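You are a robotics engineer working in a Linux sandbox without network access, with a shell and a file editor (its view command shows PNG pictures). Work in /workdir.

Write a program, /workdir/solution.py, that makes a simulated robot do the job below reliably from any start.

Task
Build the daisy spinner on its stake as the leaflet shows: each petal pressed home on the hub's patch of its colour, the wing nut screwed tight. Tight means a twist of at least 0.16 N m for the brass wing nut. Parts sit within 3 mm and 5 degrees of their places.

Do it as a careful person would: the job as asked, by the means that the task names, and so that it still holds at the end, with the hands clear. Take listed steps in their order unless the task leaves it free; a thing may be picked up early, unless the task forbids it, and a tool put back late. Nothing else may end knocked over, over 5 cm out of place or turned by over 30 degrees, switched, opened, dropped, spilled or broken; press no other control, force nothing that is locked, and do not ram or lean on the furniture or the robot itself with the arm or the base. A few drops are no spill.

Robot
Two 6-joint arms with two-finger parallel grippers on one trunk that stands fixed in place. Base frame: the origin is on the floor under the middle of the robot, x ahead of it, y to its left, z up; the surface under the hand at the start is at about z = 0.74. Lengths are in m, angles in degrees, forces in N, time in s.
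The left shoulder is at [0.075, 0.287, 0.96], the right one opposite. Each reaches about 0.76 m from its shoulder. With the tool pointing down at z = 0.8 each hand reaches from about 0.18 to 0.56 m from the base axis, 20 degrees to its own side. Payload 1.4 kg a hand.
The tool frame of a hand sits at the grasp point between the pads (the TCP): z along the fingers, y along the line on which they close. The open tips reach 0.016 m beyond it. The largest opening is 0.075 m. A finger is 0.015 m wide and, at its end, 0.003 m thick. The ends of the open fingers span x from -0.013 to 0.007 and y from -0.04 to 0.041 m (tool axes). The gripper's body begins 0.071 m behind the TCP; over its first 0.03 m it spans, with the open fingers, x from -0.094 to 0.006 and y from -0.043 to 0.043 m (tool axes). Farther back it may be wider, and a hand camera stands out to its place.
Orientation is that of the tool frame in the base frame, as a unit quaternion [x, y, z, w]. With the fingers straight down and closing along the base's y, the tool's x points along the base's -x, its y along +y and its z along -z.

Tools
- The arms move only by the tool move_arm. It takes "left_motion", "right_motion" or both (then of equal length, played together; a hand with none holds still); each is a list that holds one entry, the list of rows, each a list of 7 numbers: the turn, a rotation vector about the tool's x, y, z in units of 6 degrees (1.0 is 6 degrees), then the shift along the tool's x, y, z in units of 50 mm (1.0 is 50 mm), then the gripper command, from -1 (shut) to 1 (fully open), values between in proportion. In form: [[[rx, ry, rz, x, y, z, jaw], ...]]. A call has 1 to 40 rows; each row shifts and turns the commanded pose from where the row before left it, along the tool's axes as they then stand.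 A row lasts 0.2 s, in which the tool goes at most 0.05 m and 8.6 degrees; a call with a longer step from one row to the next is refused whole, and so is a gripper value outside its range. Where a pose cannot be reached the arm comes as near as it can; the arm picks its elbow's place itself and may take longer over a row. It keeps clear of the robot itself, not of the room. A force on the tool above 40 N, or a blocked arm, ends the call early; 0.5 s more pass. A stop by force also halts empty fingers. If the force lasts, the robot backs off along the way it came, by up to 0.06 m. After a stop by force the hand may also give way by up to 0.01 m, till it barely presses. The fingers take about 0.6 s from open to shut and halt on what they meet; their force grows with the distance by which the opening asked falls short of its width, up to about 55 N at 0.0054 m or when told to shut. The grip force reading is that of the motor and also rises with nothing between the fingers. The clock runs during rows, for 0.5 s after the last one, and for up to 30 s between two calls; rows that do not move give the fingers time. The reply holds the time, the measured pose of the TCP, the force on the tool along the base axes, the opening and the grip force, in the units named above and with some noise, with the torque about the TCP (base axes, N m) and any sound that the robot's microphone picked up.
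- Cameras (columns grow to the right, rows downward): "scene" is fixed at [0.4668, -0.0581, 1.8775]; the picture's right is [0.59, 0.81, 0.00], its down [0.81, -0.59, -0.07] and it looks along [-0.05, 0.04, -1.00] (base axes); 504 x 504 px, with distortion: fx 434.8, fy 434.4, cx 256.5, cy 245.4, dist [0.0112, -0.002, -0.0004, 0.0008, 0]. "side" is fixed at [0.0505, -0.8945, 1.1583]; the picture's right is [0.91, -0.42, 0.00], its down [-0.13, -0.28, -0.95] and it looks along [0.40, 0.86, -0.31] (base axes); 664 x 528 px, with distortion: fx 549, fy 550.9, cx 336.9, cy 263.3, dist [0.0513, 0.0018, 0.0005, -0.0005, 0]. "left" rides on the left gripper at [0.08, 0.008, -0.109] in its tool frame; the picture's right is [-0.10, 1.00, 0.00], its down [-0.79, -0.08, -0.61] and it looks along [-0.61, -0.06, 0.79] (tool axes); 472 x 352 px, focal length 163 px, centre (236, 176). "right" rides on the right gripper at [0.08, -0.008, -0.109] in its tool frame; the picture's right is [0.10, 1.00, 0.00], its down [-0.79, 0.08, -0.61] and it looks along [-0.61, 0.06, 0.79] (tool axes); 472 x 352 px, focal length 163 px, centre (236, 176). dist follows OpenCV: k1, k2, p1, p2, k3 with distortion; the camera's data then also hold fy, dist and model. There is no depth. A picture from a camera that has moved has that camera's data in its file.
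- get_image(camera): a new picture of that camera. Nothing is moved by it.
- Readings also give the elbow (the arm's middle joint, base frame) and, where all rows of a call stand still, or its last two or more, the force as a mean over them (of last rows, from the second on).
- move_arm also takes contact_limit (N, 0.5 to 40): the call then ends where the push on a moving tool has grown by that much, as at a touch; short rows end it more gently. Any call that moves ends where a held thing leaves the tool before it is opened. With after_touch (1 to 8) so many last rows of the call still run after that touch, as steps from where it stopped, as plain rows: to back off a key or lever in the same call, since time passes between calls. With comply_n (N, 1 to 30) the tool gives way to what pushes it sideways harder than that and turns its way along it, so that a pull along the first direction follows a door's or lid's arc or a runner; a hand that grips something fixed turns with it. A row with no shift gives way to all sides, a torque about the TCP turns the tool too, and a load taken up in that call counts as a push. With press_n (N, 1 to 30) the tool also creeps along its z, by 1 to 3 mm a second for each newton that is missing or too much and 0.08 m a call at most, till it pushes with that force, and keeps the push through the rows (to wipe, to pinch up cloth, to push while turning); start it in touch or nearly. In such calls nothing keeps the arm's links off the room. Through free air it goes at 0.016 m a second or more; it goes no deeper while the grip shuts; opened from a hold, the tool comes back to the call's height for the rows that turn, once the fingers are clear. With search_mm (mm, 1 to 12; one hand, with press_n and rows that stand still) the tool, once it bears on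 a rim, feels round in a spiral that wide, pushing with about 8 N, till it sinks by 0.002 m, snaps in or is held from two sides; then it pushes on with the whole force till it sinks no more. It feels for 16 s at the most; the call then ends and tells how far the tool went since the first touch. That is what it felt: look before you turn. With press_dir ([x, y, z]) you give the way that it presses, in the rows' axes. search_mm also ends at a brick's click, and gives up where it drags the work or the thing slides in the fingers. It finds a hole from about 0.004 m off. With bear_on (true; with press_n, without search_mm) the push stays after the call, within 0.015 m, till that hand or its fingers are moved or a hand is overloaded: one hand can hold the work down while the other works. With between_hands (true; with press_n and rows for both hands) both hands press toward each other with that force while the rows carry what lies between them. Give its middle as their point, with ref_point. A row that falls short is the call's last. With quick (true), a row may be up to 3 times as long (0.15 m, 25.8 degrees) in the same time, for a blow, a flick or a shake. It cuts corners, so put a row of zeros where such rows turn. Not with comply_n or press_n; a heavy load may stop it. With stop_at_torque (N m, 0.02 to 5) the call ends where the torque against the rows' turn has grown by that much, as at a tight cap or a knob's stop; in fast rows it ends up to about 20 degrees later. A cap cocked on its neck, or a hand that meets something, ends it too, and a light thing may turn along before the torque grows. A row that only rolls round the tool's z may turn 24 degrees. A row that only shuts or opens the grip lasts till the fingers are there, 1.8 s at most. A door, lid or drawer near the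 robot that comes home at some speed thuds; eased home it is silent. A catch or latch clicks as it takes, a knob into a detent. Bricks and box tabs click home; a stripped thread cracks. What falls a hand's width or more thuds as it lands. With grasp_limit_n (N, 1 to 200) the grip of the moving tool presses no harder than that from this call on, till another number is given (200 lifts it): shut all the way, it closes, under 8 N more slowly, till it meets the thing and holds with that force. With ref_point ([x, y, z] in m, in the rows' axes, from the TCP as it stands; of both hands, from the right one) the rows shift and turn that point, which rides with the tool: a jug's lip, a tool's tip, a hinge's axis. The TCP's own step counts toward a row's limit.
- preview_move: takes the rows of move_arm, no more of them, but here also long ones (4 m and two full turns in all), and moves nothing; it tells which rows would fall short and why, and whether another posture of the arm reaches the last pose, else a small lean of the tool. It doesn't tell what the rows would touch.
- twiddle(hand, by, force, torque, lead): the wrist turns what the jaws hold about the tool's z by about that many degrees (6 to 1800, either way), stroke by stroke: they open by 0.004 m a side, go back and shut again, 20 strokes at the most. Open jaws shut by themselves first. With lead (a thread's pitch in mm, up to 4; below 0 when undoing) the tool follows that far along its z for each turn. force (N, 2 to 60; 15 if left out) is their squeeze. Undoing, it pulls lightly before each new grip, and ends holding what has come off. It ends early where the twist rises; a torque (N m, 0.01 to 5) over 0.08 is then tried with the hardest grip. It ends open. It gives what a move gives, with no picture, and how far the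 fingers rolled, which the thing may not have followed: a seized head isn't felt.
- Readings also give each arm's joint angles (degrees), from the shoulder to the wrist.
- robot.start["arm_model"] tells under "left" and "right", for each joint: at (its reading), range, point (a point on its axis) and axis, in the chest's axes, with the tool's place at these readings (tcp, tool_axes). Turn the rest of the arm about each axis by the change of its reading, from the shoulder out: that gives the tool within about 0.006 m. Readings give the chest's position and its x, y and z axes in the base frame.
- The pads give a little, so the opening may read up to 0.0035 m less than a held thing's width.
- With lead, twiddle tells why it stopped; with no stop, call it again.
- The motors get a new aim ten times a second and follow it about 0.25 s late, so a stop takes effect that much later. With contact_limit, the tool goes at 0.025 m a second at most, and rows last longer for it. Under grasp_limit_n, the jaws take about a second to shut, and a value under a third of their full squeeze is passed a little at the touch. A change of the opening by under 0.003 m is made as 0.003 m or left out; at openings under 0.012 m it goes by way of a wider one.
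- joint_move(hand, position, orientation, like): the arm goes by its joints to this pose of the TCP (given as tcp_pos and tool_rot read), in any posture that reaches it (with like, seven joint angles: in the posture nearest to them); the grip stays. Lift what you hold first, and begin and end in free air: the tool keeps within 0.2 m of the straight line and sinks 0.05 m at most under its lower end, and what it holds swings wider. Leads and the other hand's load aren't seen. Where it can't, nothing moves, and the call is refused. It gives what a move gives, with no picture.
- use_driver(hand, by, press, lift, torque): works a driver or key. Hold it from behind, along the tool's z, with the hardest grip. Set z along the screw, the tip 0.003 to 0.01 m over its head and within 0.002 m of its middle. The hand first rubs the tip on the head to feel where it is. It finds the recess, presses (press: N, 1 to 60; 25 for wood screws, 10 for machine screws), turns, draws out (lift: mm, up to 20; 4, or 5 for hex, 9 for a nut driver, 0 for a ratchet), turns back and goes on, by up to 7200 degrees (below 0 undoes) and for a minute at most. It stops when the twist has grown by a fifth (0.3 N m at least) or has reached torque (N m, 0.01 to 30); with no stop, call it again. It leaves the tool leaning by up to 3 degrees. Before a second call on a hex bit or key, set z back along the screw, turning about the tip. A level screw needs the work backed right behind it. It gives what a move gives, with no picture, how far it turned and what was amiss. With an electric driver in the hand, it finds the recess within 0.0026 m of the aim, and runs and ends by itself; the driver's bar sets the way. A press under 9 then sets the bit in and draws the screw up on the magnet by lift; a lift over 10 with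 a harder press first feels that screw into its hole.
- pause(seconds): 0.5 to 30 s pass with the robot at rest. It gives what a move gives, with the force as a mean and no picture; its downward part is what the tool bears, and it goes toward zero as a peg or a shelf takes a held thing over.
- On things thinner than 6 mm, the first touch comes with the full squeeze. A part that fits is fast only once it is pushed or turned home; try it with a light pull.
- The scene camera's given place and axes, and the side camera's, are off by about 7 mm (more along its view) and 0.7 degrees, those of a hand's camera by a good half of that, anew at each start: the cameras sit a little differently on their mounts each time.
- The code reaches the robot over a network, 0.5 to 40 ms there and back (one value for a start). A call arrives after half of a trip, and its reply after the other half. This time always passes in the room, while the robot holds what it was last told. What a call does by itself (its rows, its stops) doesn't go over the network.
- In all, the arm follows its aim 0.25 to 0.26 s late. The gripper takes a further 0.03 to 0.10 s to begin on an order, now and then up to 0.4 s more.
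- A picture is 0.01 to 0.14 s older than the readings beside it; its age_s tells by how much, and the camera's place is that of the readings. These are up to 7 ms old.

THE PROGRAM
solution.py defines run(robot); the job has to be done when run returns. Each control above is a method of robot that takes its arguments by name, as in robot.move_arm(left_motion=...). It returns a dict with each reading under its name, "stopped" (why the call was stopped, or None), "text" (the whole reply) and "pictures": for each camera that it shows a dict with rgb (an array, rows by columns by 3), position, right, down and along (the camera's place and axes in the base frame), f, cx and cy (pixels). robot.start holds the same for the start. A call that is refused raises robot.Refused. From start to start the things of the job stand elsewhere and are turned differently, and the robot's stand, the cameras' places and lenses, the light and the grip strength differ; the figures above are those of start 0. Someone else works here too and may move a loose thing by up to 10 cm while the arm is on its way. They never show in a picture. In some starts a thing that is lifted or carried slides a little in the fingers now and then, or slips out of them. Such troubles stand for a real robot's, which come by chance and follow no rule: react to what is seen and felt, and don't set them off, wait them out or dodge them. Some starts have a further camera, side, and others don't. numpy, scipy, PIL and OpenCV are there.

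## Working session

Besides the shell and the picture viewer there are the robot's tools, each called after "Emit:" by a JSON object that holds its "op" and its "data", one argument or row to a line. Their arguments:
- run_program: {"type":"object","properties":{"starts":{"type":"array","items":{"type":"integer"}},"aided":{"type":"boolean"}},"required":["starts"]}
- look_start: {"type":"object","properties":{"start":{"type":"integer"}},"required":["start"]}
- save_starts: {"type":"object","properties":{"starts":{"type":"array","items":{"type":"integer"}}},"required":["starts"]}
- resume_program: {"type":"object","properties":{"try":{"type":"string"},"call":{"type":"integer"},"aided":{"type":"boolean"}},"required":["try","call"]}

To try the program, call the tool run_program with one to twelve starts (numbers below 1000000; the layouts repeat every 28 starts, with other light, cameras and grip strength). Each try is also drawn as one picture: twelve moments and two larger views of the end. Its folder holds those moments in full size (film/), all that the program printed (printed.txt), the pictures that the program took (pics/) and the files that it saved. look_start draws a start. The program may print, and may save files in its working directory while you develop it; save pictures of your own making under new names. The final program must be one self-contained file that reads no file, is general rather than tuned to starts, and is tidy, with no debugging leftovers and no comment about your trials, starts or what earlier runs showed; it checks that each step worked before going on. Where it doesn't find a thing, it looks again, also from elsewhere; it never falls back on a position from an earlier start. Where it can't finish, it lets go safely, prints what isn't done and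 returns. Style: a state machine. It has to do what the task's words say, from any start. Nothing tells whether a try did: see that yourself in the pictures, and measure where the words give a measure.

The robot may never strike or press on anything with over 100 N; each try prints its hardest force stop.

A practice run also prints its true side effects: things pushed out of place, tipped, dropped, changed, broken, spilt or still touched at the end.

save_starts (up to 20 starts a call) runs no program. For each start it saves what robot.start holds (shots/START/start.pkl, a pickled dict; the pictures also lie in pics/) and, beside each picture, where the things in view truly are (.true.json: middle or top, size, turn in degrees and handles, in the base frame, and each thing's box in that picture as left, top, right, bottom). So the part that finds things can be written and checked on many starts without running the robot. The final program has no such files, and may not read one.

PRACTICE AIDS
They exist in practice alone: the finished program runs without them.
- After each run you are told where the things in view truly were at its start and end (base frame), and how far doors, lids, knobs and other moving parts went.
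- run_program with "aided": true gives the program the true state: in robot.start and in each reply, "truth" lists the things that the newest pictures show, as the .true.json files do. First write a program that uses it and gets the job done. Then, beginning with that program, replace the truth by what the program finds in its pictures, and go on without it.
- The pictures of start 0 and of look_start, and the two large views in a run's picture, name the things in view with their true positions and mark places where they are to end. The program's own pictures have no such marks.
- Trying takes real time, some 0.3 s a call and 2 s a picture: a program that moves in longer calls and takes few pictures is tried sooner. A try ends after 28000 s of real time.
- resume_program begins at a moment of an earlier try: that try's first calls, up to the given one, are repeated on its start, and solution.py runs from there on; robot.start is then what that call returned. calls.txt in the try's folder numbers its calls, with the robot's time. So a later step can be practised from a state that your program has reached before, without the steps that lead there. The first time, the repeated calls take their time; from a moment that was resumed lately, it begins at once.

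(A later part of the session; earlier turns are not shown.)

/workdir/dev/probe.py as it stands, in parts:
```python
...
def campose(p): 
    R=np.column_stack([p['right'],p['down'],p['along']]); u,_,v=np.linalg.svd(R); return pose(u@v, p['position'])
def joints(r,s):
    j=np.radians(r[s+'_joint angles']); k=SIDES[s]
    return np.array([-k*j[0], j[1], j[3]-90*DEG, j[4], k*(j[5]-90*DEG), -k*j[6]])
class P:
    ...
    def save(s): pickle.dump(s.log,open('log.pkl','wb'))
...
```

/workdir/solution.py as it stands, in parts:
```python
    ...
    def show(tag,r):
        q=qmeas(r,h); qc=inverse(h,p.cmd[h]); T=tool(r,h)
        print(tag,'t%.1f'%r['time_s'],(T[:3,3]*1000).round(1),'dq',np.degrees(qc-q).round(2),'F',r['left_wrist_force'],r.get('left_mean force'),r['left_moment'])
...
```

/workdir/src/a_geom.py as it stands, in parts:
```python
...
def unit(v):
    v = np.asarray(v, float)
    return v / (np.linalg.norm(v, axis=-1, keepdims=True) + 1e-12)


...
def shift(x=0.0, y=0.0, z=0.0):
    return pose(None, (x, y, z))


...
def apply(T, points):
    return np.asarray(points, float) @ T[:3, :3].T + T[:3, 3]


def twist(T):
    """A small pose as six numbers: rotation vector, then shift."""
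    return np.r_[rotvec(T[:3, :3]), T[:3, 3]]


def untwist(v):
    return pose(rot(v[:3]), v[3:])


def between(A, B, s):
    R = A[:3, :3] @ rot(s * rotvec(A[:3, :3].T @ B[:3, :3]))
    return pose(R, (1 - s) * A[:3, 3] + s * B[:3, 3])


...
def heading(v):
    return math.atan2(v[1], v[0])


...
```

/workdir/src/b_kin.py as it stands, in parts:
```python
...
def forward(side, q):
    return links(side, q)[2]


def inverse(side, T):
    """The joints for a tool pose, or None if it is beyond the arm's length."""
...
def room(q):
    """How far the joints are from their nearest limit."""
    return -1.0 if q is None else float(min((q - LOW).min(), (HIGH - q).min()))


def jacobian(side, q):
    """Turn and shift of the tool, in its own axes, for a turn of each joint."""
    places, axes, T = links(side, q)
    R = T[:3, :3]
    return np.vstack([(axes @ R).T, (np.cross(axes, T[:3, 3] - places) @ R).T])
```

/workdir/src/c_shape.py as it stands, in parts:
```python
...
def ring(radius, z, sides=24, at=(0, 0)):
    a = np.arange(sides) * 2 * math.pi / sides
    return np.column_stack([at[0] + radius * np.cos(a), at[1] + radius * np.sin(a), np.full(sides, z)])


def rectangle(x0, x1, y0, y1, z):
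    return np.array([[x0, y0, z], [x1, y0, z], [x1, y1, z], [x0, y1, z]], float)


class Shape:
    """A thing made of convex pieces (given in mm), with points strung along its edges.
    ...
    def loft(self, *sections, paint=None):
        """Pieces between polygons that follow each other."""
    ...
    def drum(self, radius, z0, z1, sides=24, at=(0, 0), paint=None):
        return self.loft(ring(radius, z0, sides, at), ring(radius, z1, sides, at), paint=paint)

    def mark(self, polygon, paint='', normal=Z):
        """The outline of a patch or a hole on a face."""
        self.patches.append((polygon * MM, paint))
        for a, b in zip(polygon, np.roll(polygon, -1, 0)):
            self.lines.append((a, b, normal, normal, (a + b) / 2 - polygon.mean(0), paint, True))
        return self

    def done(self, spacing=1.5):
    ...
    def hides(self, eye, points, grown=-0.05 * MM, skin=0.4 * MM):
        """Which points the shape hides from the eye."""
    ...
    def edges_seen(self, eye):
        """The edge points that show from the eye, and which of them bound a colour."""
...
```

View /workdir/view/a.png

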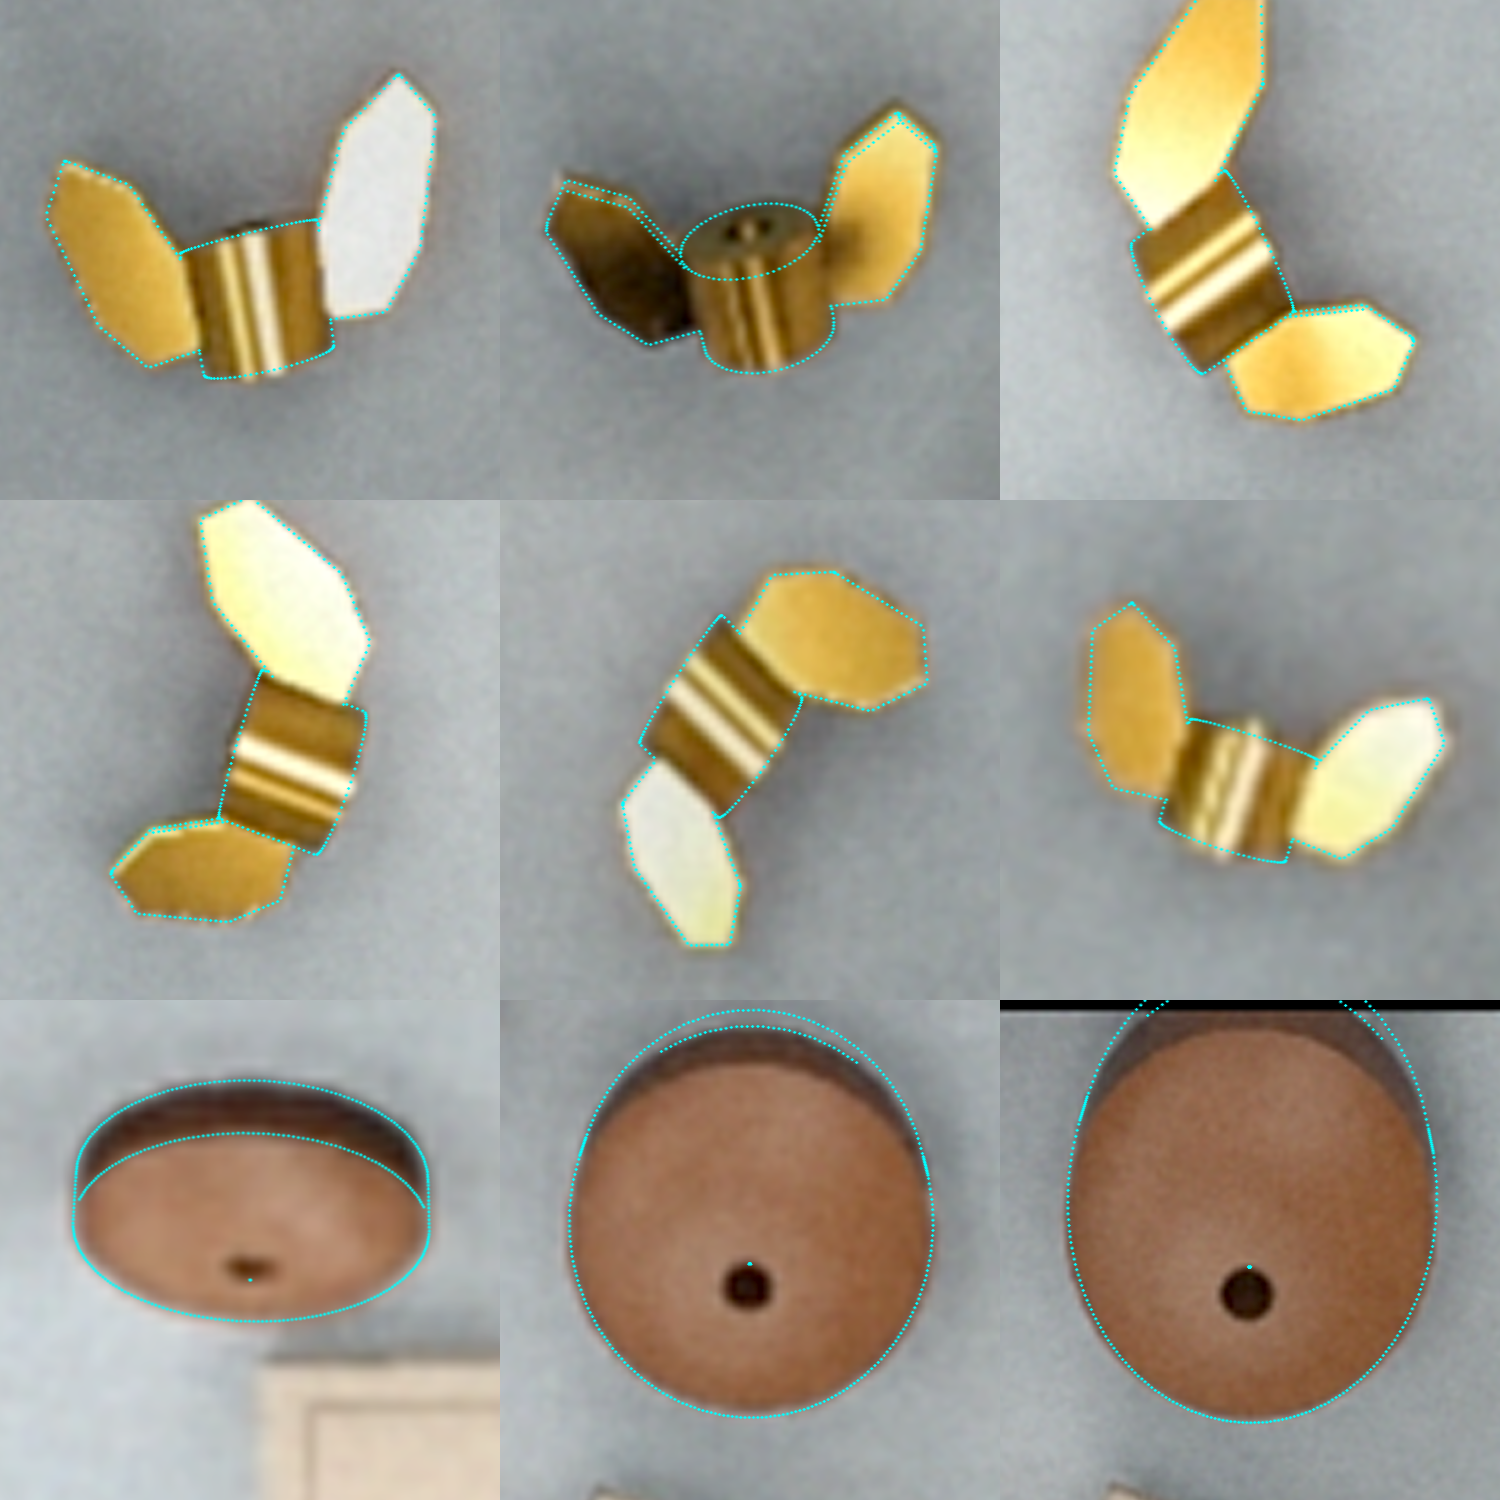

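```bash
cd /workdir; cat > src/d_things.py <<'E'
# ---------------------------------------------------------------- the parts

TABLE = 0.74
PATCHES = {'red': 0, 'orange': 60, 'yellow': 120, 'green': 180, 'blue': 240, 'purple': 300}
TIP = 0.016


def finger_sections(side, opening):
    levels = ((16, -4.6, 0, 2.65), (3, -17, 0.1, 4.95), (-10.8, -29.4, 0.9, 7.5),
              (-36, -51.5, 2.3, 18), (-49, -75, 1.8, 23.3), (-65, -92, 2, 24.5))
    half = opening / MM / 2
    return [rectangle(back, 6, side * (half + inner), side * (half + outer), z) for z, back, inner, outer in levels]


def fingers_shape(opening):
    """The fingers in the tool's frame, with the edges that show against the room."""
    shape = Shape()
    for side in (-1, 1):
        shape.loft(*finger_sections(side, opening), paint='dark')
    shape.lines = [line for line in shape.lines if all(end[2] > (-50 if end[0] > 0 else -37) for end in line[:2])]
    shape.done(2)
    shape.creased[:] = False
    return shape


def hand_shape(opening):
    """The whole hand: fingers, rail, wrist and camera."""
    shape = Shape()
    for side in (-1, 1):
        shape.loft(*finger_sections(side, opening))
    half = max(45, opening / MM / 2 + 26)
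    shape.box(-95, 8, -half, half, -76, -62).box(-95, 8, -46, 46, -101, -76).drum(36, -200, -101, 8, (-44, 0))
    return shape.box(-15, 80, -14, 14, -133, -121).box(84, 110, -24, 24, -144, -110).done()


def stake_shape():
    """The stake in its cradle: the origin is on the table under the axle, the shaft runs along -x."""
    def upright(x, half, z0, z1):
        return np.array([[x, -half, z0], [x, half, z0], [x, half, z1], [x, -half, z1]], float)

    shape = Shape().box(-24.8, 14.8, -14.8, 14.8, 6, 26, 'green')
    shape.loft(upright(-24.8, 6.9, 7, 21), upright(-226, 6.9, 7, 21), upright(-250, 0.5, 13.5, 14.5), paint='green')
    shape.drum(8.8, 26, 32, paint='').drum(3.8, 32, 78.5, 12, paint='').drum(2.3, 78.5, 89, 12, paint='')
    shape.box(-39.6, 39.6, -44.5, 44.5, 0, 6, 'pine').box(16.2, 27.6, -16.2, 16.2, 6, 20, '')
    shape.box(-170, -131, -29.8, 29.8, 0, 6, 'pine')
    for side in (-1, 1):
        shape.box(-29.4, 27.6, side * 16.2, side * 27.6, 6, 20, '').box(-170, -131, side * 8, side * 17.4, 6, 18.5, '')
    return shape.done(2)


def hub_shape():
    """The origin is under its middle, and x points to the red patch."""
    shape = Shape().drum(44, 0, 12, 48, paint='').drum(12, 12, 24, paint='').mark(ring(4, 24, 12))
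    for colour, angle in PATCHES.items():
        R = rot(Z * angle * DEG)
        shape.mark(rectangle(16.5, 42.5, -8, 8, 12) @ R.T, colour)
        for radius in (23.5, 34.5):
            shape.drum(2.5, 12, 20, 8, radius * R[:2, 0], paint='')
    return shape.done(2)


def petal_shape(colour):
    """The origin is under the root, between its two holes, and x points along the blade."""
    shape = Shape().box(-12, 35, -7, 7, 0, 11.7, colour)
    for x in (-5.5, 5.5):
        shape.mark(ring(2.9, 11.7, 10, (x, 0)))
    half = [(36, 9.5), (48.8, 17.3), (70.9, 23.8), (91, 22.4), (105.5, 13.2)]
    blade = np.array(half + [(111.7, 0)] + [(x, -y) for x, y in half[::-1]])
    faces = [np.column_stack([blade, np.full(len(blade), z)]) @ rot(X * 27 * DEG).T + 7.3 * Z for z in (-1.1, 1.1)]
    return shape.loft(*faces, paint=colour).done()


def centre_shape():
    """The origin is under its middle."""
    shape = Shape().loft(ring(28, 0, 40), ring(28, 9, 40), ring(16, 14, 40), ring(4, 16, 40), paint='brown')
    shape.mark(ring(3.9, 16, 12)).done()
    shape.creased |= abs(shape.points[:, 2] - 9 * MM) < 0.1 * MM
    return shape


def nut_shape():
    """The origin is in the middle of its foot, z is its axis and the wings stand out along x."""
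    shape = Shape().drum(8.5, 0, 13.4, 20, paint='brass')
    wing = np.array([(7.5, 3), (15.1, 2.4), (20, 8.1), (23, 20.2), (19.3, 24.8), (12.8, 21.2), (7.5, 10.8)])
    for side in (-1, 1):
        shape.loft(*[np.column_stack([side * wing[:, 0], np.full(len(wing), y), wing[:, 1]]) for y in (-1.5, 1.5)],
                   paint='brass')
    return shape.done(1.2)


E
cat > src/e_vision.py <<'E'
# ------------------------------------------------------------------ vision

TABLE_COLOUR = np.array([150.0, 160.0, 168.0])
# hue, its tolerance, least saturation, least and most strength (saturation plus half the brightness)
PAINTS = {'red': (1, 11, 0.42, 0, 9), 'orange': (25, 10, 0.55, 1.07, 9), 'yellow': (48, 11, 0.48, 0.95, 9),
          'green': (112, 24, 0.28, 0, 9), 'blue': (223, 14, 0.36, 0, 9), 'purple': (284, 24, 0.25, 0, 9),
          'brown': (18, 13, 0.3, 0, 1.0), 'wood': (23, 9, 0.42, 0, 1.12), 'pine': (34, 11, 0.24, 0, 1.05),
          'brass': (43, 18, 0.33, 0, 9)}
WORK_AREA = np.array([(x, y, TABLE) for x in np.arange(0.19, 0.66, 0.012) for y in np.arange(-0.55, 0.56, 0.012)])


def ramp(value, middle, width):
    return np.clip((value - middle) / np.float32(width) + 0.5, 0, 1)


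def camera_pose(data):
    u, _, v = np.linalg.svd(np.column_stack([data['right'], data['down'], data['along']]))
    return pose(u @ v, data['position'])


class Picture:
    """A picture without distortion or colour cast, its camera's pose, and what stands in front of the camera."""

    def __init__(self, data, place, blockers=(), table_colour=None):
        rgb = np.ascontiguousarray(data['rgb'])
        self.f, self.centre = data['f'], np.array([data['cx'], data['cy']]) - 0.5
        if 'dist' in data:
            lens = np.array([[self.f, 0, self.centre[0]], [0, data['fy'], self.centre[1]], [0, 0, 1]])
            plain = np.array([[self.f, 0, self.centre[0]], [0, self.f, self.centre[1]], [0, 0, 1]])
            rgb = cv2.undistort(rgb, lens, np.asarray(data['dist'], float), None, plain)
        self.size = np.array(rgb.shape[1::-1])
        self.pose, self.blockers = place, list(blockers)
        self.table_colour = self.find_table_colour(rgb, table_colour)
        self.rgb = (rgb * (TABLE_COLOUR / self.table_colour)).astype(np.float32)
        self.shares = {}

    def find_table_colour(self, rgb, expected):
        """The colour of the bare table, which serves as a grey card."""
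        u, v = self.project(WORK_AREA[self.shows(WORK_AREA)]).round().astype(int).T
        colours = rgb[v, u].astype(float) + 1
        tint = np.log(colours[:, [0, 2]] / colours[:, [1]])
        middle = np.log((TABLE_COLOUR if expected is None else expected)[[0, 2]]
                        / (TABLE_COLOUR if expected is None else expected)[1])
        colour = TABLE_COLOUR if expected is None else expected
        for tolerance in (0.25, 0.12, 0.08) if expected is None else (0.08,):
            bare = (abs(tint - middle).max(1) < tolerance) & (colours[:, 1] > 0.55 * colour[1]) & (colours.max(1) < 250)
            if bare.sum() > 20:
                colour, middle = np.median(colours[bare], 0), np.median(tint[bare], 0)
        return colour

    def project(self, points):
        seen = apply(inv(self.pose), points)
        return self.f * seen[:, :2] / np.maximum(seen[:, 2:], 1e-3) + self.centre

    def ray(self, pixel):
        return self.pose[:3, :3] @ unit(np.r_[(pixel - self.centre) / self.f, 1])

    def shows(self, points, blockers=(), border=2):
        """Which points are inside the picture, with nothing known in front of them."""
        pixels = self.project(points)
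        shown = ((pixels > border) & (pixels < self.size - 1 - border)).all(1)
        for shape, place in [(s, self.pose @ T) for s, T in self.blockers] + list(blockers):
            back = inv(place)
            shown[shown] = ~shape.hides(apply(back, self.pose[:3, 3]), apply(back, points[shown]), 0.8 * MM, 2 * MM)
        return shown

    def share(self, paint):
        """How much each pixel looks like a paint, from 0 to 1."""
        if 'hsv' not in self.shares:
            self.shares['hsv'] = cv2.split(cv2.cvtColor(cv2.GaussianBlur(self.rgb, (0, 0), 0.6) / 255, cv2.COLOR_RGB2HSV))
        if paint not in self.shares:
            h, s, v = self.shares['hsv']
            if paint == 'dark':
                share = 1 - ramp(v, 0.45, 0.2)
            else:
                hue, tolerance, least, weakest, strongest = PAINTS[paint]
                share = (ramp(-abs((h - hue + 180) % 360 - 180), -tolerance, 0.7 * tolerance) * ramp(s, least, 0.14)
                         * ramp(s + v / 2, weakest, 0.12) * ramp(-s - v / 2, -strongest, 0.12) * ramp(v, 0.12, 0.1))
                if paint == 'brass':
                    share = np.maximum(share, ramp(v, 0.9, 0.1) * ramp(self.rgb[..., 0] - self.rgb[..., 2], -30, 10))
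            self.shares[paint] = share.astype(np.float32)
        return self.shares[paint]


def sample(image, pixels, how=cv2.INTER_LINEAR):
    pixels = pixels.astype(np.float32)
    return cv2.remap(image, pixels[..., 0], pixels[..., 1], how, borderMode=cv2.BORDER_REPLICATE)


class Edges:
    """The edge points of a shape that should show in a picture, and the search for them across the edge."""

    def __init__(self, shape, T, picture, blockers=(), coloured=False):
        k, bounds = shape.edges_seen(apply(inv(T), picture.pose[:3, 3]))
        self.possible = int(bounds.sum())
        if coloured:
            k = k[bounds]
        k = k[picture.shows(apply(T, shape.points[k]), blockers)]
        self.picture, self.points, self.paints = picture, shape.points[k], shape.paints[k]
        self.pixels = picture.project(apply(T, self.points))
        self.along = unit(picture.project(apply(T, self.points + 1e-4 * shape.along[k])) - self.pixels)
        outward = picture.project(apply(T, self.points + 1e-4 * unit(shape.outward[k]))) - self.pixels
        self.across = self.along[:, ::-1] * (1, -1)
        self.across *= np.where(np.sum(self.across * outward, 1) < 0, -1, 1)[:, None]

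    def lines(self, steps, aside=0.0):
        return self.pixels[:, None] + steps[:, None] * self.across[:, None] + aside * self.along[:, None]

    def colour_along(self, steps):
        shares = np.zeros((len(self.points), len(steps)), np.float32)
        lines = self.lines(steps)
        for paint in set(self.paints):
            shares[self.paints == paint] = sample(self.picture.share(paint), lines[self.paints == paint])
        return shares

    def find_colour_ends(self, reach):
        """Offsets to where each point's paint ends, and their weights."""
        steps = np.arange(-reach - 2, reach + 2.1, 0.5)
        shares = self.colour_along(steps)
        fall = (shares[:, :-8] + shares[:, 2:-6] - shares[:, 6:-2] - shares[:, 8:]) / 2
        fall = fall + (shares[:, 3:-5] - shares[:, 5:-3]) / 4
        best = (fall * np.exp(-0.5 * (steps[4:-4] / reach) ** 2)).argmax(1)
        return steps[4:-4][best], ramp(fall[np.arange(len(best)), best], 0.45, 0.4)

    def find_contrasts(self, reach):
        """Offsets to the nearest clear contrast, finer than a pixel, and their weights."""
        steps = np.arange(-reach - 1, reach + 1.01, 0.25)
        colours = sum(sample(self.picture.rgb, self.lines(steps, aside), cv2.INTER_CUBIC) for aside in (-0.5, 0.5))
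        slope = 2 * np.linalg.norm(ndimage.gaussian_filter1d(colours, 2.0, axis=1, order=1), axis=2)
        before, at, after = slope[:, :-2], slope[:, 1:-1], slope[:, 2:]
        peaks = (at >= before) & (at > after) & (at > 5) & (abs(steps[1:-1]) <= reach)
        merit = peaks * np.sqrt(at) * np.exp(-2 * (steps[1:-1] / reach) ** 2)
        best = (np.arange(len(merit)), merit.argmax(1))
        fine = 0.125 * (before[best] - after[best]) / np.minimum(before[best] - 2 * at[best] + after[best], -1e-6)
        return steps[1:-1][best[1]] + np.clip(fine, -0.2, 0.2), peaks[best] * np.minimum(1, at[best] / 25)


COARSE, FINE = (10, 7, 5, 4), (2.5, 1.75, 1.5)


def spread(tilt, yaw, level, height):
    """How far a pose may be off, about and along its own axes (degrees and mm)."""
    return np.array([tilt * DEG, tilt * DEG, yaw * DEG, level * MM, level * MM, height * MM])


def fit(shape, T, pictures, leeway, reaches=FINE, blockers=(), prior=None):
    """Moves a shape till its edges lie on those in the pictures. Returns its pose and how firmly that is known."""
    prior = T if prior is None else prior
    for reach in reaches:
        found = []
        for picture in pictures:
            edges = Edges(shape, T, picture, blockers, coloured=reach >= 3)
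            if len(edges.points):
                offsets, weights = edges.find_colour_ends(reach) if reach >= 3 else edges.find_contrasts(reach)
                found.append((edges, edges.pixels + offsets[:, None] * edges.across, weights))
        for _ in range(3):
            firmness = np.diag(leeway ** -2.0)
            pull = firmness @ twist(inv(prior) @ T)
            for edges, targets, weights in found:
                picture = edges.picture
                local = inv(picture.pose) @ T
                seen = apply(local, edges.points)
                flat = seen[:, :2] / seen[:, 2:]
                miss = np.sum((picture.f * flat + picture.centre - targets) * edges.across, 1)
                push = np.column_stack([edges.across, -np.sum(edges.across * flat, 1)]) * picture.f / seen[:, 2:]
                push = push @ local[:3, :3]
                J = np.hstack([np.cross(edges.points, push), push])
                w = weights / (1 + (miss / (0.3 * reach)) ** 2) / max(1.1, 0.5 * reach) ** 2
                firmness += J.T @ (J * w[:, None])
                pull += J.T @ (w * miss)
            T = T @ untwist(-np.linalg.solve(firmness, pull))
    return T, firmness


def likeness(shape, T, picture, blockers=()):
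    """How well a picture bears out a pose (0 to 1), and what part of the outline it could show."""
    edges = Edges(shape, T, picture, blockers, coloured=True)
    if len(edges.points) < 5:
        return 0.0, 0.0
    shares = edges.colour_along(np.array([-2.0, -1.2, 1.5, 2.2]))
    colour = np.clip(shares[:, :2].max(1) - shares[:, 2:].min(1), 0, 1)
    offsets, weights = edges.find_contrasts(1.5)
    sharp = np.sqrt(weights) * np.exp(-0.5 * (offsets / 0.6) ** 2)
    return float(np.mean((colour + sharp) / 2)), len(edges.points) / edges.possible


E
cat > src/f_arm.py <<'E'
# ---------------------------------------------------------------- the arms

STIFFNESS = np.array([80.0, 80, 80, 10, 10, 10])
STICKING = np.radians([0.22, 0.75, 0.45, 0.35, 0.35, 0.35])
WIDEST = 0.075
MOUNTS = {'left': untwist(np.array([-0.4965, -0.5473, 1.6016, 0.08, 0.0079, -0.1092])),
          'right': untwist(np.array([-0.5335, -0.4837, 1.4155, 0.08, -0.0079, -0.1088]))}
# joint offsets, shift of the arm's foot, play in the turret
USUAL_ERROR = np.r_[np.zeros(9), 0.12 * DEG]
ERROR_SPREAD = np.r_[np.radians([1.0, 0.7, 0.7, 3, 3, 3]), 0.015, 0.015, 0.012, 0.08 * DEG]


class Setback(Exception):
    """A step did not go as planned."""


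class Arm:
    """One arm. Poses are true ones: the readings' errors are learnt from the hand's camera."""

    def __init__(self, robot, side):
        self.robot, self.side = robot, side
        self.error, self.mount, self.sightings = USUAL_ERROR.copy(), MOUNTS[side], []
        self.table_colour = None
        self.slack, self.bias, self.lead = 0.0, np.zeros(6), np.zeros(6)
        self.joints = None
        self.take(robot.start)
        self.command, self.opening = self.read_pose, WIDEST

    def take(self, reply):
        side = self.side
        self.reply = reply
        self.read_pose = pose(Rotation.from_quat(reply[side + '_tool_rot']).as_matrix(), reply[side + '_tcp_pos'])
        self.width = reply[side + '_gripper_width']
        self.force = np.array(reply.get(side + '_mean force', reply[side + '_wrist_force']))
        self.moment = np.array(reply[side + '_moment'])
        angles, k = np.radians(reply[side + '_joint angles']), SIDES[side]
        q = np.array([-k * angles[0], angles[1], angles[3] - 90 * DEG, angles[4],
                      k * (angles[5] - 90 * DEG), -k * angles[6]])
        weights = np.r_[[1.0] * 3, [4.0] * 3]
        miss = twist(inv(forward(side, q)) @ self.read_pose) * weights
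        J = jacobian(side, q) * weights[:, None]
        q += np.linalg.solve(J.T @ J + np.eye(6), J.T @ miss)
        if self.joints is not None:
            self.slack = float(np.clip(self.slack + (q[0] - self.joints[0]) / max(self.error[9], 0.03 * DEG), -1, 1))
        self.joints = q

    def true_pose(self, q, slack, error=None):
        error = self.error if error is None else error
        q = q + error[:6]
        q[0] -= slack * error[9]
        return shift(*error[6:9]) @ forward(self.side, q)

    @property
    def pose(self):
        return self.true_pose(self.joints, self.slack)

    def solve(self, T):
        """The joint readings at which the tool truly is at T, or None."""
        q = inverse(self.side, shift(*-self.error[6:9]) @ T)
        return None if q is None else q - self.error[:6]

    # seeing

    def look(self):
        data = self.robot.get_image(camera=self.side)['pictures'][self.side]
        blockers = [(hand_shape_seen(self.width), inv(self.mount))]
        picture = Picture(data, self.pose @ self.mount, blockers, self.table_colour)
        picture.joints, picture.slack = self.joints, self.slack
        self.table_colour = picture.table_colour
        return picture

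    def find_mount(self):
        """Finds where the camera sits on the hand, from the outline of the fingers."""
        picture = self.look()
        picture.blockers = []
        shape, expected = fingers_shape(self.width), self.pose @ self.mount @ inv(MOUNTS[self.side])
        T, _ = fit(shape, expected, [picture], spread(0.3, 0.3, 4, 4), COARSE + FINE)
        self.mount = inv(T) @ picture.pose
        return likeness(shape, T, picture)[0]

    def learn(self, picture, seen, firmness, truly):
        """Corrects the readings' errors by a thing that was seen at one pose and is known to be at another."""
        doubt = np.linalg.inv(firmness) + np.diag(spread(0.15, 0.12, 0.4, 0.4) ** 2)
        weights = np.linalg.inv(np.linalg.cholesky(doubt))
        self.sightings.append((picture.joints, picture.slack, self.mount @ inv(picture.pose) @ seen, inv(truly), weights))

        def misses(error):
            return np.array([w @ twist(back @ self.true_pose(q, slack, error) @ held)
                             for q, slack, held, back, w in self.sightings])

        for _ in range(3):
            now = misses(self.error)
            J = np.stack([(misses(self.error + 1e-3 * step) - now) / 1e-3 for step in np.diag(ERROR_SPREAD)], 2)
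            trust = 1 / np.sqrt(1 + np.sum(now ** 2, 1) / 24) if len(now) > 3 else np.ones(len(now))
            J, now = (J * trust[:, None, None]).reshape(-1, 10), (now * trust[:, None]).ravel()
            off = (self.error - USUAL_ERROR) / ERROR_SPREAD
            self.error = self.error - ERROR_SPREAD * np.linalg.solve(J.T @ J + np.eye(10), J.T @ now + off)
        picture.pose = self.true_pose(picture.joints, picture.slack) @ self.mount
        return misses(self.error)

    # moving

    def rows(self, commands):
        rows, at = [], self.command
        for T in commands:
            distance, angle = gap(at, T)
            count = max(1, math.ceil(max(distance / 0.048, angle / (8.3 * DEG))))
            for step in [between(at, T, (i + 1) / count) for i in range(count)]:
                move = twist(inv(at) @ step)
                rows.append([float(v) for v in np.r_[move[:3] / (6 * DEG), move[3:] / 0.05, 2 * self.opening / WIDEST - 1]])
                at = step
        return rows

    def play(self, commands, **options):
        """Sends commanded poses, one to a row."""
        rows = self.rows(commands)
        self.command = commands[-1]
        for first in range(0, len(rows), 40):
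            reply = self.robot.move_arm(**{self.side + '_motion': [rows[first:first + 40]]}, **options)
            self.take(reply)
            if reply['stopped'] or 'out of reach' in reply['text']:
                self.command, self.lead = self.read_pose, np.zeros(6)
                raise Setback(f"the {self.side} arm was stopped: {reply['stopped'] or 'out of reach'}")

    def commands(self, way, force=None, torque=None):
        """The commands that take the soft, sticking joints along a way while the tool pushes."""
        commands, at = [], self.joints.copy()
        at[0] -= self.slack * self.error[9]
        for q in way:
            going = abs(q - at) > 0.03 * DEG
            self.lead = np.where(going, np.sign(q - at) * (STICKING + np.eye(6)[0] * self.error[9]), self.lead)
            at = np.where(going, q, at)
            aim = q + self.lead + self.bias
            if force is not None:
                R = self.true_pose(q, 0)[:3, :3]
                wrench = np.r_[R.T @ (np.zeros(3) if torque is None else torque), R.T @ force]
                aim = aim + jacobian(self.side, q + self.error[:6]).T @ wrench / STIFFNESS
            commands.append(forward(self.side, np.clip(aim, LOW - 2.5 * DEG, HIGH + 2.5 * DEG)))
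        return commands

    def follow(self, way, free=True, **options):
        """Goes along a list of joint readings; in free air it learns how the joints hang."""
        self.play(self.commands(list(way) + [way[-1]]), **options)
        if free:
            wanted = way[-1] + np.eye(6)[0] * self.slack * self.error[9]
            self.bias = np.clip(self.bias + 0.4 * np.clip(wanted - self.joints, -0.6 * DEG, 0.6 * DEG), -2 * DEG, 2 * DEG)

    def line(self, T, pace, start=None):
        """The joint readings along a straight line, at this pace in m/s."""
        start = self.pose if start is None else start
        distance, angle = gap(start, T)
        count = max(1, math.ceil(max(distance, 0.2 * angle) / (0.2 * pace)))
        way = [self.solve(between(start, T, (i + 1) / count)) for i in range(count)]
        if min(room(q) for q in way) < -2 * DEG:
            raise Setback(f'the {self.side} arm cannot reach along that line')
        return way

    def move(self, T, pace=0.1, free=True):
        self.follow(self.line(T, pace), free)

    def arc(self, goal, start=None):
        """The joint readings of an even swing of all joints."""
        start = self.joints if start is None else start
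        count = max(1, math.ceil(abs(goal - start) @ (0.45, 0.4, 0.3, 0.2, 0.2, 0.15) / 0.055),
                    math.ceil(abs(goal - start).max() / (7 * DEG)))
        return [start + (goal - start) * (i + 1) / count for i in range(count)]

    def allowed(self, way):
        """Whether the robot will go this way, as far as its own body is concerned."""
        rows = self.rows([forward(self.side, q) for q in way])[:40]
        return 'fall short' not in self.robot.preview_move(**{self.side + '_motion': [rows]})['text']

    def grip(self, opening, force=None):
        self.opening = float(np.clip(opening, 0, WIDEST))
        self.play([self.command], **({} if force is None else {'grasp_limit_n': force}))


def hand_shape_seen(opening):
    """What the hand's camera sees of the hand."""
    shape = Shape()
    for side in (-1, 1):
        shape.loft(*finger_sections(side, opening))
    return shape.box(-95, 8, -46, 46, -101, -61).drum(36, -200, -101, 8, (-44, 0)).done()


E
cat > dev/h.py <<'E'
"""dev harness: the src modules, a logging robot, drawing"""
import glob, pickle, time, sys, os
for _f in sorted(glob.glob('/workdir/src/*.py')): exec(compile(open(_f).read(),_f,'exec'))
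np.set_printoptions(precision=2, suppress=True, linewidth=190)
from PIL import Image
def down(yaw,pitch=0,p=(0,0,0),roll=0): return pose(rot(Z*yaw)@rot(X*roll)@rot(-Y*pitch)@np.diag([-1.,1,-1]),p)
def tw(T): v=twist(T); return np.r_[np.degrees(v[:3]),v[3:]*1000]
def ypr(T): return np.r_[Rotation.from_matrix(T[:3,:3]).as_euler('ZYX',degrees=True),T[:3,3]*1000]
def overlay(pic,items,half=None,size=440,at=None):
    uvs=[Edges(s,T,pic,[o for o in items if o[0] is not s]).pixels for s,T in items]; u=uvs[0] if len(uvs[0]) else pic.centre[None]
    c=(u.max(0)+u.min(0))/2 if at is None else pic.project(np.array([at]))[0]; h=half or (u.max(0)-u.min(0)).max()/2+10; sc=size/2/h
    A=np.array([[sc,0,-(c[0]-h)*sc],[0,sc,-(c[1]-h)*sc]]); im=cv2.warpAffine(np.clip(pic.rgb,0,255).astype(np.uint8),A,(size,size),flags=cv2.INTER_CUBIC)
    for uv,col in zip(uvs,[(0,255,255),(255,0,255),(0,0,0)]*5):
        for p in uv@A[:,:2].T+A[:,2]: cv2.circle(im,(int(p[0]*16),int(p[1]*16)),12,col,-1,cv2.LINE_AA,4)
    return im
def tile(ims,cols,f='/workdir/view/a.png'):
    ims=ims+[ims[0]*0]*(-len(ims)%cols); Image.fromarray(np.vstack([np.hstack(ims[i:i+cols]) for i in range(0,len(ims),cols)])).save(f)
class Spy:
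    """passes calls on; keeps the newest truth and counts calls"""
    def __init__(s,r): s.r=r; s.start=r.start; s.Refused=r.Refused; s.n=0; s.truth={t['name']:t for t in r.start.get('truth',[])}; s.last=None
    def __getattr__(s,name):
        def f(**k):
            r=getattr(s.r,name)(**k); s.n+=1; s.last=r
            s.truth.update({t['name']:t for t in r.get('truth',[])})
            for l in r['text'].split('\n'):
                if any(w in l for w in ('sound','heard','click','thud','crack','left the','slid')): print('   !',s.n,l[:200])
            return r
        return f
def slim(p):
    import copy; q=copy.copy(p); q.shares={}; q.rgb=q.rgb.astype(np.float16); q.blockers=[(None,T) for s,T in p.blockers]; return q.__dict__
def fat(d):
    p=Picture.__new__(Picture); p.__dict__.update(d); p.rgb=p.rgb.astype(np.float32); p.shares={}; p.blockers=[(hand_shape_seen(d.get('width',0.075)),T) for s,T in d['blockers']]; return p
E
cat > dev/t_mount.py <<'E'
exec(open('/workdir/dev/h.py').read())
class R:
    def __init__(s,st): s.start=st
    def get_image(s,camera): return s.start
ims=[]
for n in range(40):
    s=pickle.load(open(f'shots/{n}/start.pkl','rb')); o=[]
    for h in SIDES:
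        t=time.process_time(); a=Arm(R(s),h); l=a.find_mount(); o+=[round(l,2),tw(inv(MOUNTS[h])@a.mount).round(1),round(time.process_time()-t,2)]
    if min(o[0],o[3])<0.8 or n<3: print(n,*o)
E
python3 dev/t_mount.py
```

```text
0 0.91 [ 0.1  0.   0.  -2.6  0.1 12.8] 0.05 0.91 [ 0.1 -0.1 -0.4 -1.6 -0.4  4.3] 0.05
1 0.96 [ 0.2 -0.  -0.1 -1.9 -0.2  4.8] 0.05 0.95 [ 0.1  0.   0.1 -1.   4.3  0.8] 0.05
2 0.93 [ 0.1  0.  -0.1  2.1 -2.4 -2.1] 0.05 0.92 [-0.1  0.1  0.2  4.5  0.3  1. ] 0.04
```

```bash
cd /workdir; cat > dev/ph.py <<'E'
"""dev: helpers for the physics trials"""
exec(open('/workdir/dev/h.py').read())
STAKE,HUB,CENTRE,NUT=stake_shape(),hub_shape(),centre_shape(),nut_shape(); PET={c:petal_shape(c) for c in PATCHES}
KEEP=[]
def keep(tag,pic,arm,items): pic.width=arm.width; KEEP.append((tag,slim(pic),items))
def dump(**k): pickle.dump((KEEP,k),open('keep.pkl','wb'))
def radial(arm,p): return heading(np.array(p)-TURRET*(1,SIDES[arm.side],1))
def gaze(R,p,d): return pose(R[:3,:3],np.array(p)-R[:3,:3]@(np.array([0.08,0,-0.109])+d*np.array([-0.25,0,0.968])))
def swing(arm,T):
    q=arm.solve(T)
    if room(q)<0: return False
    way=arm.arc(q)
    if not arm.allowed(way): return False
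    arm.follow(way); return True
def park(arm,arms):
    k=SIDES[arm.side]; T=down(k*60*DEG,0,(0.2,k*0.55,0.97))
    r=arm.robot.joint_move(hand=arm.side,position=[float(v) for v in T[:3,3]],orientation=[float(v) for v in Rotation.from_matrix(T[:3,:3]).as_quat()])
    arm.take(r); arm.command=T; print('park',np.degrees(inverse(arm.side,T)-arm.joints),r['time_s'])
def nudge(shape,T,pic,rad=30):
    best=(-1,T); C=pic.pose
    e=Edges(shape,T,pic,coloured=True); px=e.pixels.copy()
    for dx in range(-rad,rad+1,3):
        for dy in range(-rad,rad+1,3):
            e.pixels=px+(dx,dy); s=e.colour_along(np.array([-2.5,2.5])); v=(s[:,0]-s[:,1]).mean()
            if v>best[0]: best=(v,dx,dy)
    return C@pose(rot([-best[2]/pic.f,best[1]/pic.f,0]))@inv(C)@T
def calibrate(arm,S,verbose=True):
    p=apply(S,[-0.04,0,0.02]); n=0
    for yaw,pitch,roll,d in ((0,10,0,0.28),(70,0,0,0.24),(-70,0,0,0.24),(0,30,0,0.22),(90,-10,-25,0.23),(-90,-10,25,0.23),(30,20,0,0.21)):
        for extra in (0,10,20):
            R=pose(rot(Z*radial(arm,p))@rot(-Y*extra*DEG))@down(yaw*DEG,pitch*DEG,roll=roll*DEG)
            if swing(arm,gaze(R,p,d)): break
        else: continue
        pic=arm.look(); T=nudge(STAKE,S,pic,30 if n<2 else 9); T,H=fit(STAKE,T,[pic],spread(4,4,15,15),COARSE+FINE); l=likeness(STAKE,T,pic); keep('stake',pic,arm,[('stake',T)])
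        pre=tw(inv(S)@T)
        if l[0]>0.5: m=arm.learn(pic,T,H,S); n+=1
        if verbose: print('cal',yaw,pitch,roll,extra,np.round(l,2),pre)
    print(arm.side,'err',np.degrees(arm.error[:6]),arm.error[6:9]*1000,np.degrees(arm.error[9]),'miss',np.linalg.norm(m,axis=1))
def stake_truth(t):
    a=(t['yaw']+90)*DEG; return pose(rot(Z*a),(t['centre'][0],t['centre'][1],TABLE))@shift(0.1175)
def goto(arm,T,pace=0.05,tag=''):
    arm.move(T,pace); e=tw(inv(T)@arm.pose); print('  goto',tag,e,'bias',np.degrees(arm.bias)); return e
def state(arm,tag): print('  ',tag,'t',arm.reply['time_s'],'p',arm.pose[:3,3]*1000,'F',arm.force,'M',arm.moment,'w %.1f'%(arm.width*1000),arm.reply[arm.side+'_grip_force'])
E
cat > solution.py <<'E'
exec(open('/workdir/dev/ph.py').read())
def run(robot):
    robot=Spy(robot); L,R=Arm(robot,'left'),Arm(robot,'right'); tr=dict(robot.truth)
    try:
        print(L.find_mount(),R.find_mount()); park(R,0); park(L,0)
        S=stake_truth(tr['spinner stake']); a=L; calibrate(a,S)
        t=tr['spinner hub']; H=pose(rot(Z*t['yaw']*DEG),(t['centre'][0],t['centre'][1],TABLE)); yaw=radial(a,H[:3,3])-40*DEG
        swing(a,down(yaw,0,H[:3,3]+0.12*Z)); a.grip(0.04)
        for z in (0.09,0.06):
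            goto(a,down(yaw,0,H[:3,3]+z*Z),0.1); pic=a.look(); H0=H; H,F=fit(HUB,H,[pic],spread(1,3,4,2),COARSE[2:]+FINE); print('hub',ypr(H),likeness(HUB,H,pic)); keep('hub',pic,a,[('hub',H)])
        G=down(yaw,0,H[:3,3]+(0.0135+TIP)*Z); goto(a,G,0.03); state(a,'pre'); pic=a.look(); H,F=fit(HUB,H,[pic],spread(1,3,4,2)); print('hub',ypr(H)); keep('hub',pic,a,[('hub',H)])
        a.grip(0,30); state(a,'gripped'); held=inv(a.pose)@H; held[1,3]=0
        goto(a,shift(z=0.12)@a.pose,0.1); state(a,'lifted')
        pic=a.look(); T,F=fit(HUB,a.pose@held,[pic],spread(3,3,3,3),COARSE[2:]+FINE); print('held',tw(inv(held)@inv(a.pose)@T),likeness(HUB,T,pic)); held=inv(a.pose)@T; keep('held',pic,a,[('hub',T)])
        yaw=radial(a,S[:3,3])+50*DEG
        def over(z): 
            D=down(yaw,0); h=D@held; return pose(rot(Z*heading(h[:3,0])),S[:3,3]+z*Z)@inv(held)
        print(swing(a,over(0.11))); goto(a,over(0.094),0.03)
        pic=a.look(); T,F=fit(HUB,a.pose@held,[pic],spread(3,3,3,3)); held=inv(a.pose)@T; S2,F=fit(STAKE,S,[pic],spread(0.2,0.3,2,1),blockers=[(HUB,T)]); print('rel',tw(inv(S)@T),'stake',tw(inv(S)@S2)); keep('over',pic,a,[('hub',T),('stake',S2)])
        for z in (0.085,0.075,0.065,0.055,0.04,0.028):
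            a.move(over(z),0.02,free=False); state(a,'down %.3f'%z); print('      rel',tw(inv(S)@a.pose@held))
        pic=a.look(); T,F=fit(HUB,a.pose@held,[pic],spread(3,3,3,3)); print('rel',tw(inv(S)@T)); keep('on',pic,a,[('hub',T),('stake',S)])
        a.grip(0.036); state(a,'open'); goto(a,shift(z=0.08)@a.pose,0.08)
        pic=a.look(); T,F=fit(HUB,T,[pic],spread(3,5,3,10),COARSE[2:]+FINE); print('rel',tw(inv(S)@T)); keep('on',pic,a,[('hub',T),('stake',S)])
        print(robot.truth['spinner hub'],'calls',robot.n)
        dump(arm={k:v for k,v in a.__dict__.items() if k not in('robot',)},S=S,H=T)
    except Exception:
        import traceback; traceback.print_exc(); dump()
E
```

```text
(no output)
```

Emit:
{"op": "run_program", "data": {
  "starts": [1],
  "aided": true
}}

```text
start 1: the program ran to its end; ended at 72 s after 52 calls; force stops 0; side effects: ds hub is still touched; picture: runs/009_start1/film.png
truly, at the start (base frame, m): spinner hub middle [0.305, 0.17, 0.752], turned -129.0 degrees; daisy centre middle [0.557, -0.079, 0.748], turned 40.0 degrees; red petal middle [0.498, -0.153, 0.749], turned -162.0 degrees; orange petal middle [0.428, 0.317, 0.771], turned 30.0 degrees; yellow petal middle [0.267, -0.277, 0.748], turned -82.0 degrees; green petal middle [0.224, 0.346, 0.748], turned 52.0 degrees; blue petal middle [0.381, -0.054, 0.748], turned 83.0 degrees; purple petal middle [0.427, 0.143, 0.748], turned -10.0 degrees; brass wing nut middle [0.28, -0.118, 0.748], turned -73.0 degrees; spinner stake middle [0.358, 0.05, 0.787], turned -90.0 degrees; right petal rack middle [0.427, -0.229, 0.754], turned -99.0 degrees; left petal rack middle [0.365, 0.309, 0.754], turned 90.0 degrees; daisy spinner leaflet middle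 [0.724, 0.12, 0.873], turned -93.0 degrees
truly, at the end (base frame, m): spinner hub middle [0.475, 0.049, 0.864], turned -47.0 degrees; daisy centre middle [0.557, -0.079, 0.748], turned 40.0 degrees; red petal middle [0.498, -0.153, 0.749], turned -162.0 degrees; orange petal middle [0.428, 0.317, 0.771], turned 30.0 degrees; yellow petal middle [0.267, -0.277, 0.748], turned -82.0 degrees; green petal middle [0.224, 0.346, 0.748], turned 52.0 degrees; blue petal middle [0.381, -0.054, 0.748], turned 83.0 degrees; purple petal middle [0.427, 0.143, 0.748], turned -10.0 degrees; brass wing nut middle [0.28, -0.118, 0.748], turned -73.0 degrees; spinner stake middle [0.356, 0.05, 0.787], turned -90.0 degrees; daisy spinner leaflet middle [0.724, 0.12, 0.873], turned -93.0 degrees; right petal rack middle [0.427, -0.229, 0.754], turned -99.0 degrees; left petal rack middle [0.365, 0.309, 0.754], turned 90.0 degrees
8 4.25 6.19 3.53 4.53 3.19]
  goto  [-0.13 -0.11 -0.01 -0.34  0.85  0.27] bias [ 0.02 -0.15 -0.08  0.11  0.02 -0.  ]
hub [-129.42   -0.25   -0.03  303.36  171.45  741.82] (0.8070158602932214, 1.0)
  goto  [-0.02 -0.03 -0.06  0.17  0.02  0.63] bias [ 0.01 -0.17 -0.13  0.19  0.02  0.01]
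hub [-129.36   -0.3    -0.    302.97  171.53  741.73] (0.8512568653001014, 0.9297520661157025)
  goto  [-0.04 -0.03 -0.01  1.09 -0.76 -1.3 ] bias [ 0.01  0.02 -0.26  0.15  0.01  0.02]
   pre t 46.5 p [301.86 172.27 772.53] F [-0.5 -0.3  1.4] M [-0.02  0.01  0.  ] w 40.0 0.1
hub [-129.24   -0.19    0.05  302.95  171.18  741.77]
   gripped t 48.1 p [300.29 172.34 770.53] F [-0.51  0.1   2.34] M [0.01 0.05 0.08] w 22.0 25.3
  goto  [ 0.17  0.14  0.05  0.12 -0.26  0.08] bias [ 0.01 -0.04 -0.21  0.08  0.04 -0.01]
   lifted t 50.1 p [300.   172.36 890.45] F [-0.6  0.  -1.1] M [ 0.01 -0.04 -0.01] w 21.6 31.3
held [ 0.08 -0.17 -4.06  0.34  0.41 -0.2 ] (0.8166609711957761, 0.7948717948717948)
True
  goto  [-0.03 -0.34 -0.08 -0.88 -0.89  1.76] bias [ 0.   -0.24 -0.24  0.13 -0.02 -0.07]
rel [  0.1   -0.4  -46.18   1.29  -0.47  92.18] stake [-0.03  0.02 -0.1   1.54 -0.92  0.5 ]
   down 0.085 t 57.7 p [472.47  49.22 850.34] F [ 1.2 -0.5  0.1] M [ 0.   -0.03  0.01] w 21.6 30.9
      rel [ -0.05   0.17 -46.4   -0.77   0.03  81.31]
   down 0.075 t 58.8 p [472.99  48.98 840.23] F [ 0.8 -0.1  0.1] M [-0.02  0.05  0.01] w 21.6 31.5
      rel [  0.27   0.15 -45.96  -0.19  -0.05  71.21]
   down 0.065 t 60.0 p [473.17  48.67 835.  ] F [ 0.8 -0.4  0.3] M [0.01 0.01 0.01] w 21.6 31.6
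      rel [ -0.08   0.02 -46.14  -0.02  -0.55  65.97]
   down 0.055 t 61.3 p [473.68  49.71 823.27] F [-0.5  0.4 -0.1] M [ 0.06  0.03 -0.01] w 21.6 31.8
      rel [  0.    -0.03 -46.15   0.53   0.52  54.25]
   down 0.040 t 62.8 p [473.87  49.24 807.82] F [1.3 0.1 2.2] M [0.01 0.01 0.07] w 21.6 31.2
      rel [  0.11  -0.26 -46.28   0.85   0.04  38.81]
   down 0.028 t 64.2 p [473.72  48.64 806.91] F [2.6 0.2 6.8] M [0.08 0.01 0.01] w 21.6 31.2
      rel [ -0.09  -0.43 -46.39   0.74  -0.68  37.9 ]
rel [ -0.06  -0.39 -46.53   0.7   -0.72  37.93]
   open t 69.8 p [473.36  48.64 806.68] F [-1.09  1.33  4.54] M [ 0.05 -0.02  0.03] w 31.0 0.0
  goto  [ 0.35 -0.16  0.05 -0.63 -1.23  2.02] bias [ 0.   -0.12 -0.48  0.37  0.03 -0.09]
rel [  0.11   0.61 -44.76  -2.16  -1.25  29.38]
{'name': 'spinner hub', 'centre': [0.475, 0.049, 0.864], 'size': [0.088, 0.088, 0.024], 'yaw': -47.0, 'tilt': 1, 'foot_top_z': [0.851, 0.877]} calls 52
```

```bash
cd /workdir; head -14 runs/009_start1/printed.txt; cat > dev/vk.py <<'E'
exec(open('/workdir/dev/ph.py').read())
K,X_=pickle.load(open(sys.argv[1]+'/keep.pkl','rb')); SH=dict(stake=STAKE,hub=HUB,centre=CENTRE,nut=NUT,**PET)
sel=eval('K['+sys.argv[2]+']') if ':' in sys.argv[2] else [K[i] for i in eval('['+sys.argv[2]+']')]
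half=float(sys.argv[3]) if len(sys.argv)>3 and float(sys.argv[3]) else None; ims=[]; size=int(sys.argv[4]) if len(sys.argv)>4 else 440
for tag,d,items in sel:
    im=overlay(fat(d),[(SH[n],T) for n,T in items],half,size); cv2.putText(im,tag,(4,14),0,0.5,(255,255,0)); ims.append(im)
tile(ims,min(len(ims),1760//size)); print(len(K))
E
python3 dev/vk.py runs/009_start1 -8:
```

```text
0.9604956406503318 0.9503746510472266
park [-0.42  0.48  0.53  0.05  0.31 -0.53] 1.7
park [ 0.23 -0.81  0.54  0.12  0.01  0.14] 3.5
cal 0 10 0 0 [0.79 0.89] [ -2.99  -1.71   2.54   5.64 -12.97   1.11]
cal 70 0 0 0 [0.78 0.75] [-0.02  0.21  0.02 -1.92  0.69 -0.08]
cal -70 0 0 0 [0.85 1.  ] [ 0.06  0.55 -0.1  -2.57 -1.03 -0.75]
cal 0 30 0 0 [0.71 0.75] [-1.12 -1.32  0.54  3.36 -2.63 -2.18]
cal 90 -10 -25 0 [0.7  0.79] [-0.19  0.07  0.12 -2.28 -0.95 -1.37]
cal -90 -10 25 0 [0.75 0.94] [-1.17  0.55 -0.31 -0.72 -0.44 -0.24]
cal 30 20 0 0 [0.73 0.62] [-0.19 -0.63  0.1   2.03  0.2  -0.74]
left err [-0.85 -0.09  0.62  2.52  1.32  1.87] [13.01 -0.09  3.14] 0.1446740558612341 miss [3.51 1.98 4.25 6.19 3.53 4.53 3.19]
  goto  [-0.13 -0.11 -0.01 -0.34  0.85  0.27] bias [ 0.02 -0.15 -0.08  0.11  0.02 -0.  ]
hub [-129.42   -0.25   -0.03  303.36  171.45  741.82] (0.8070158602932214, 1.0)
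  goto  [-0.02 -0.03 -0.06  0.17  0.02  0.63] bias [ 0.01 -0.17 -0.13  0.19  0.02  0.01]
14
```

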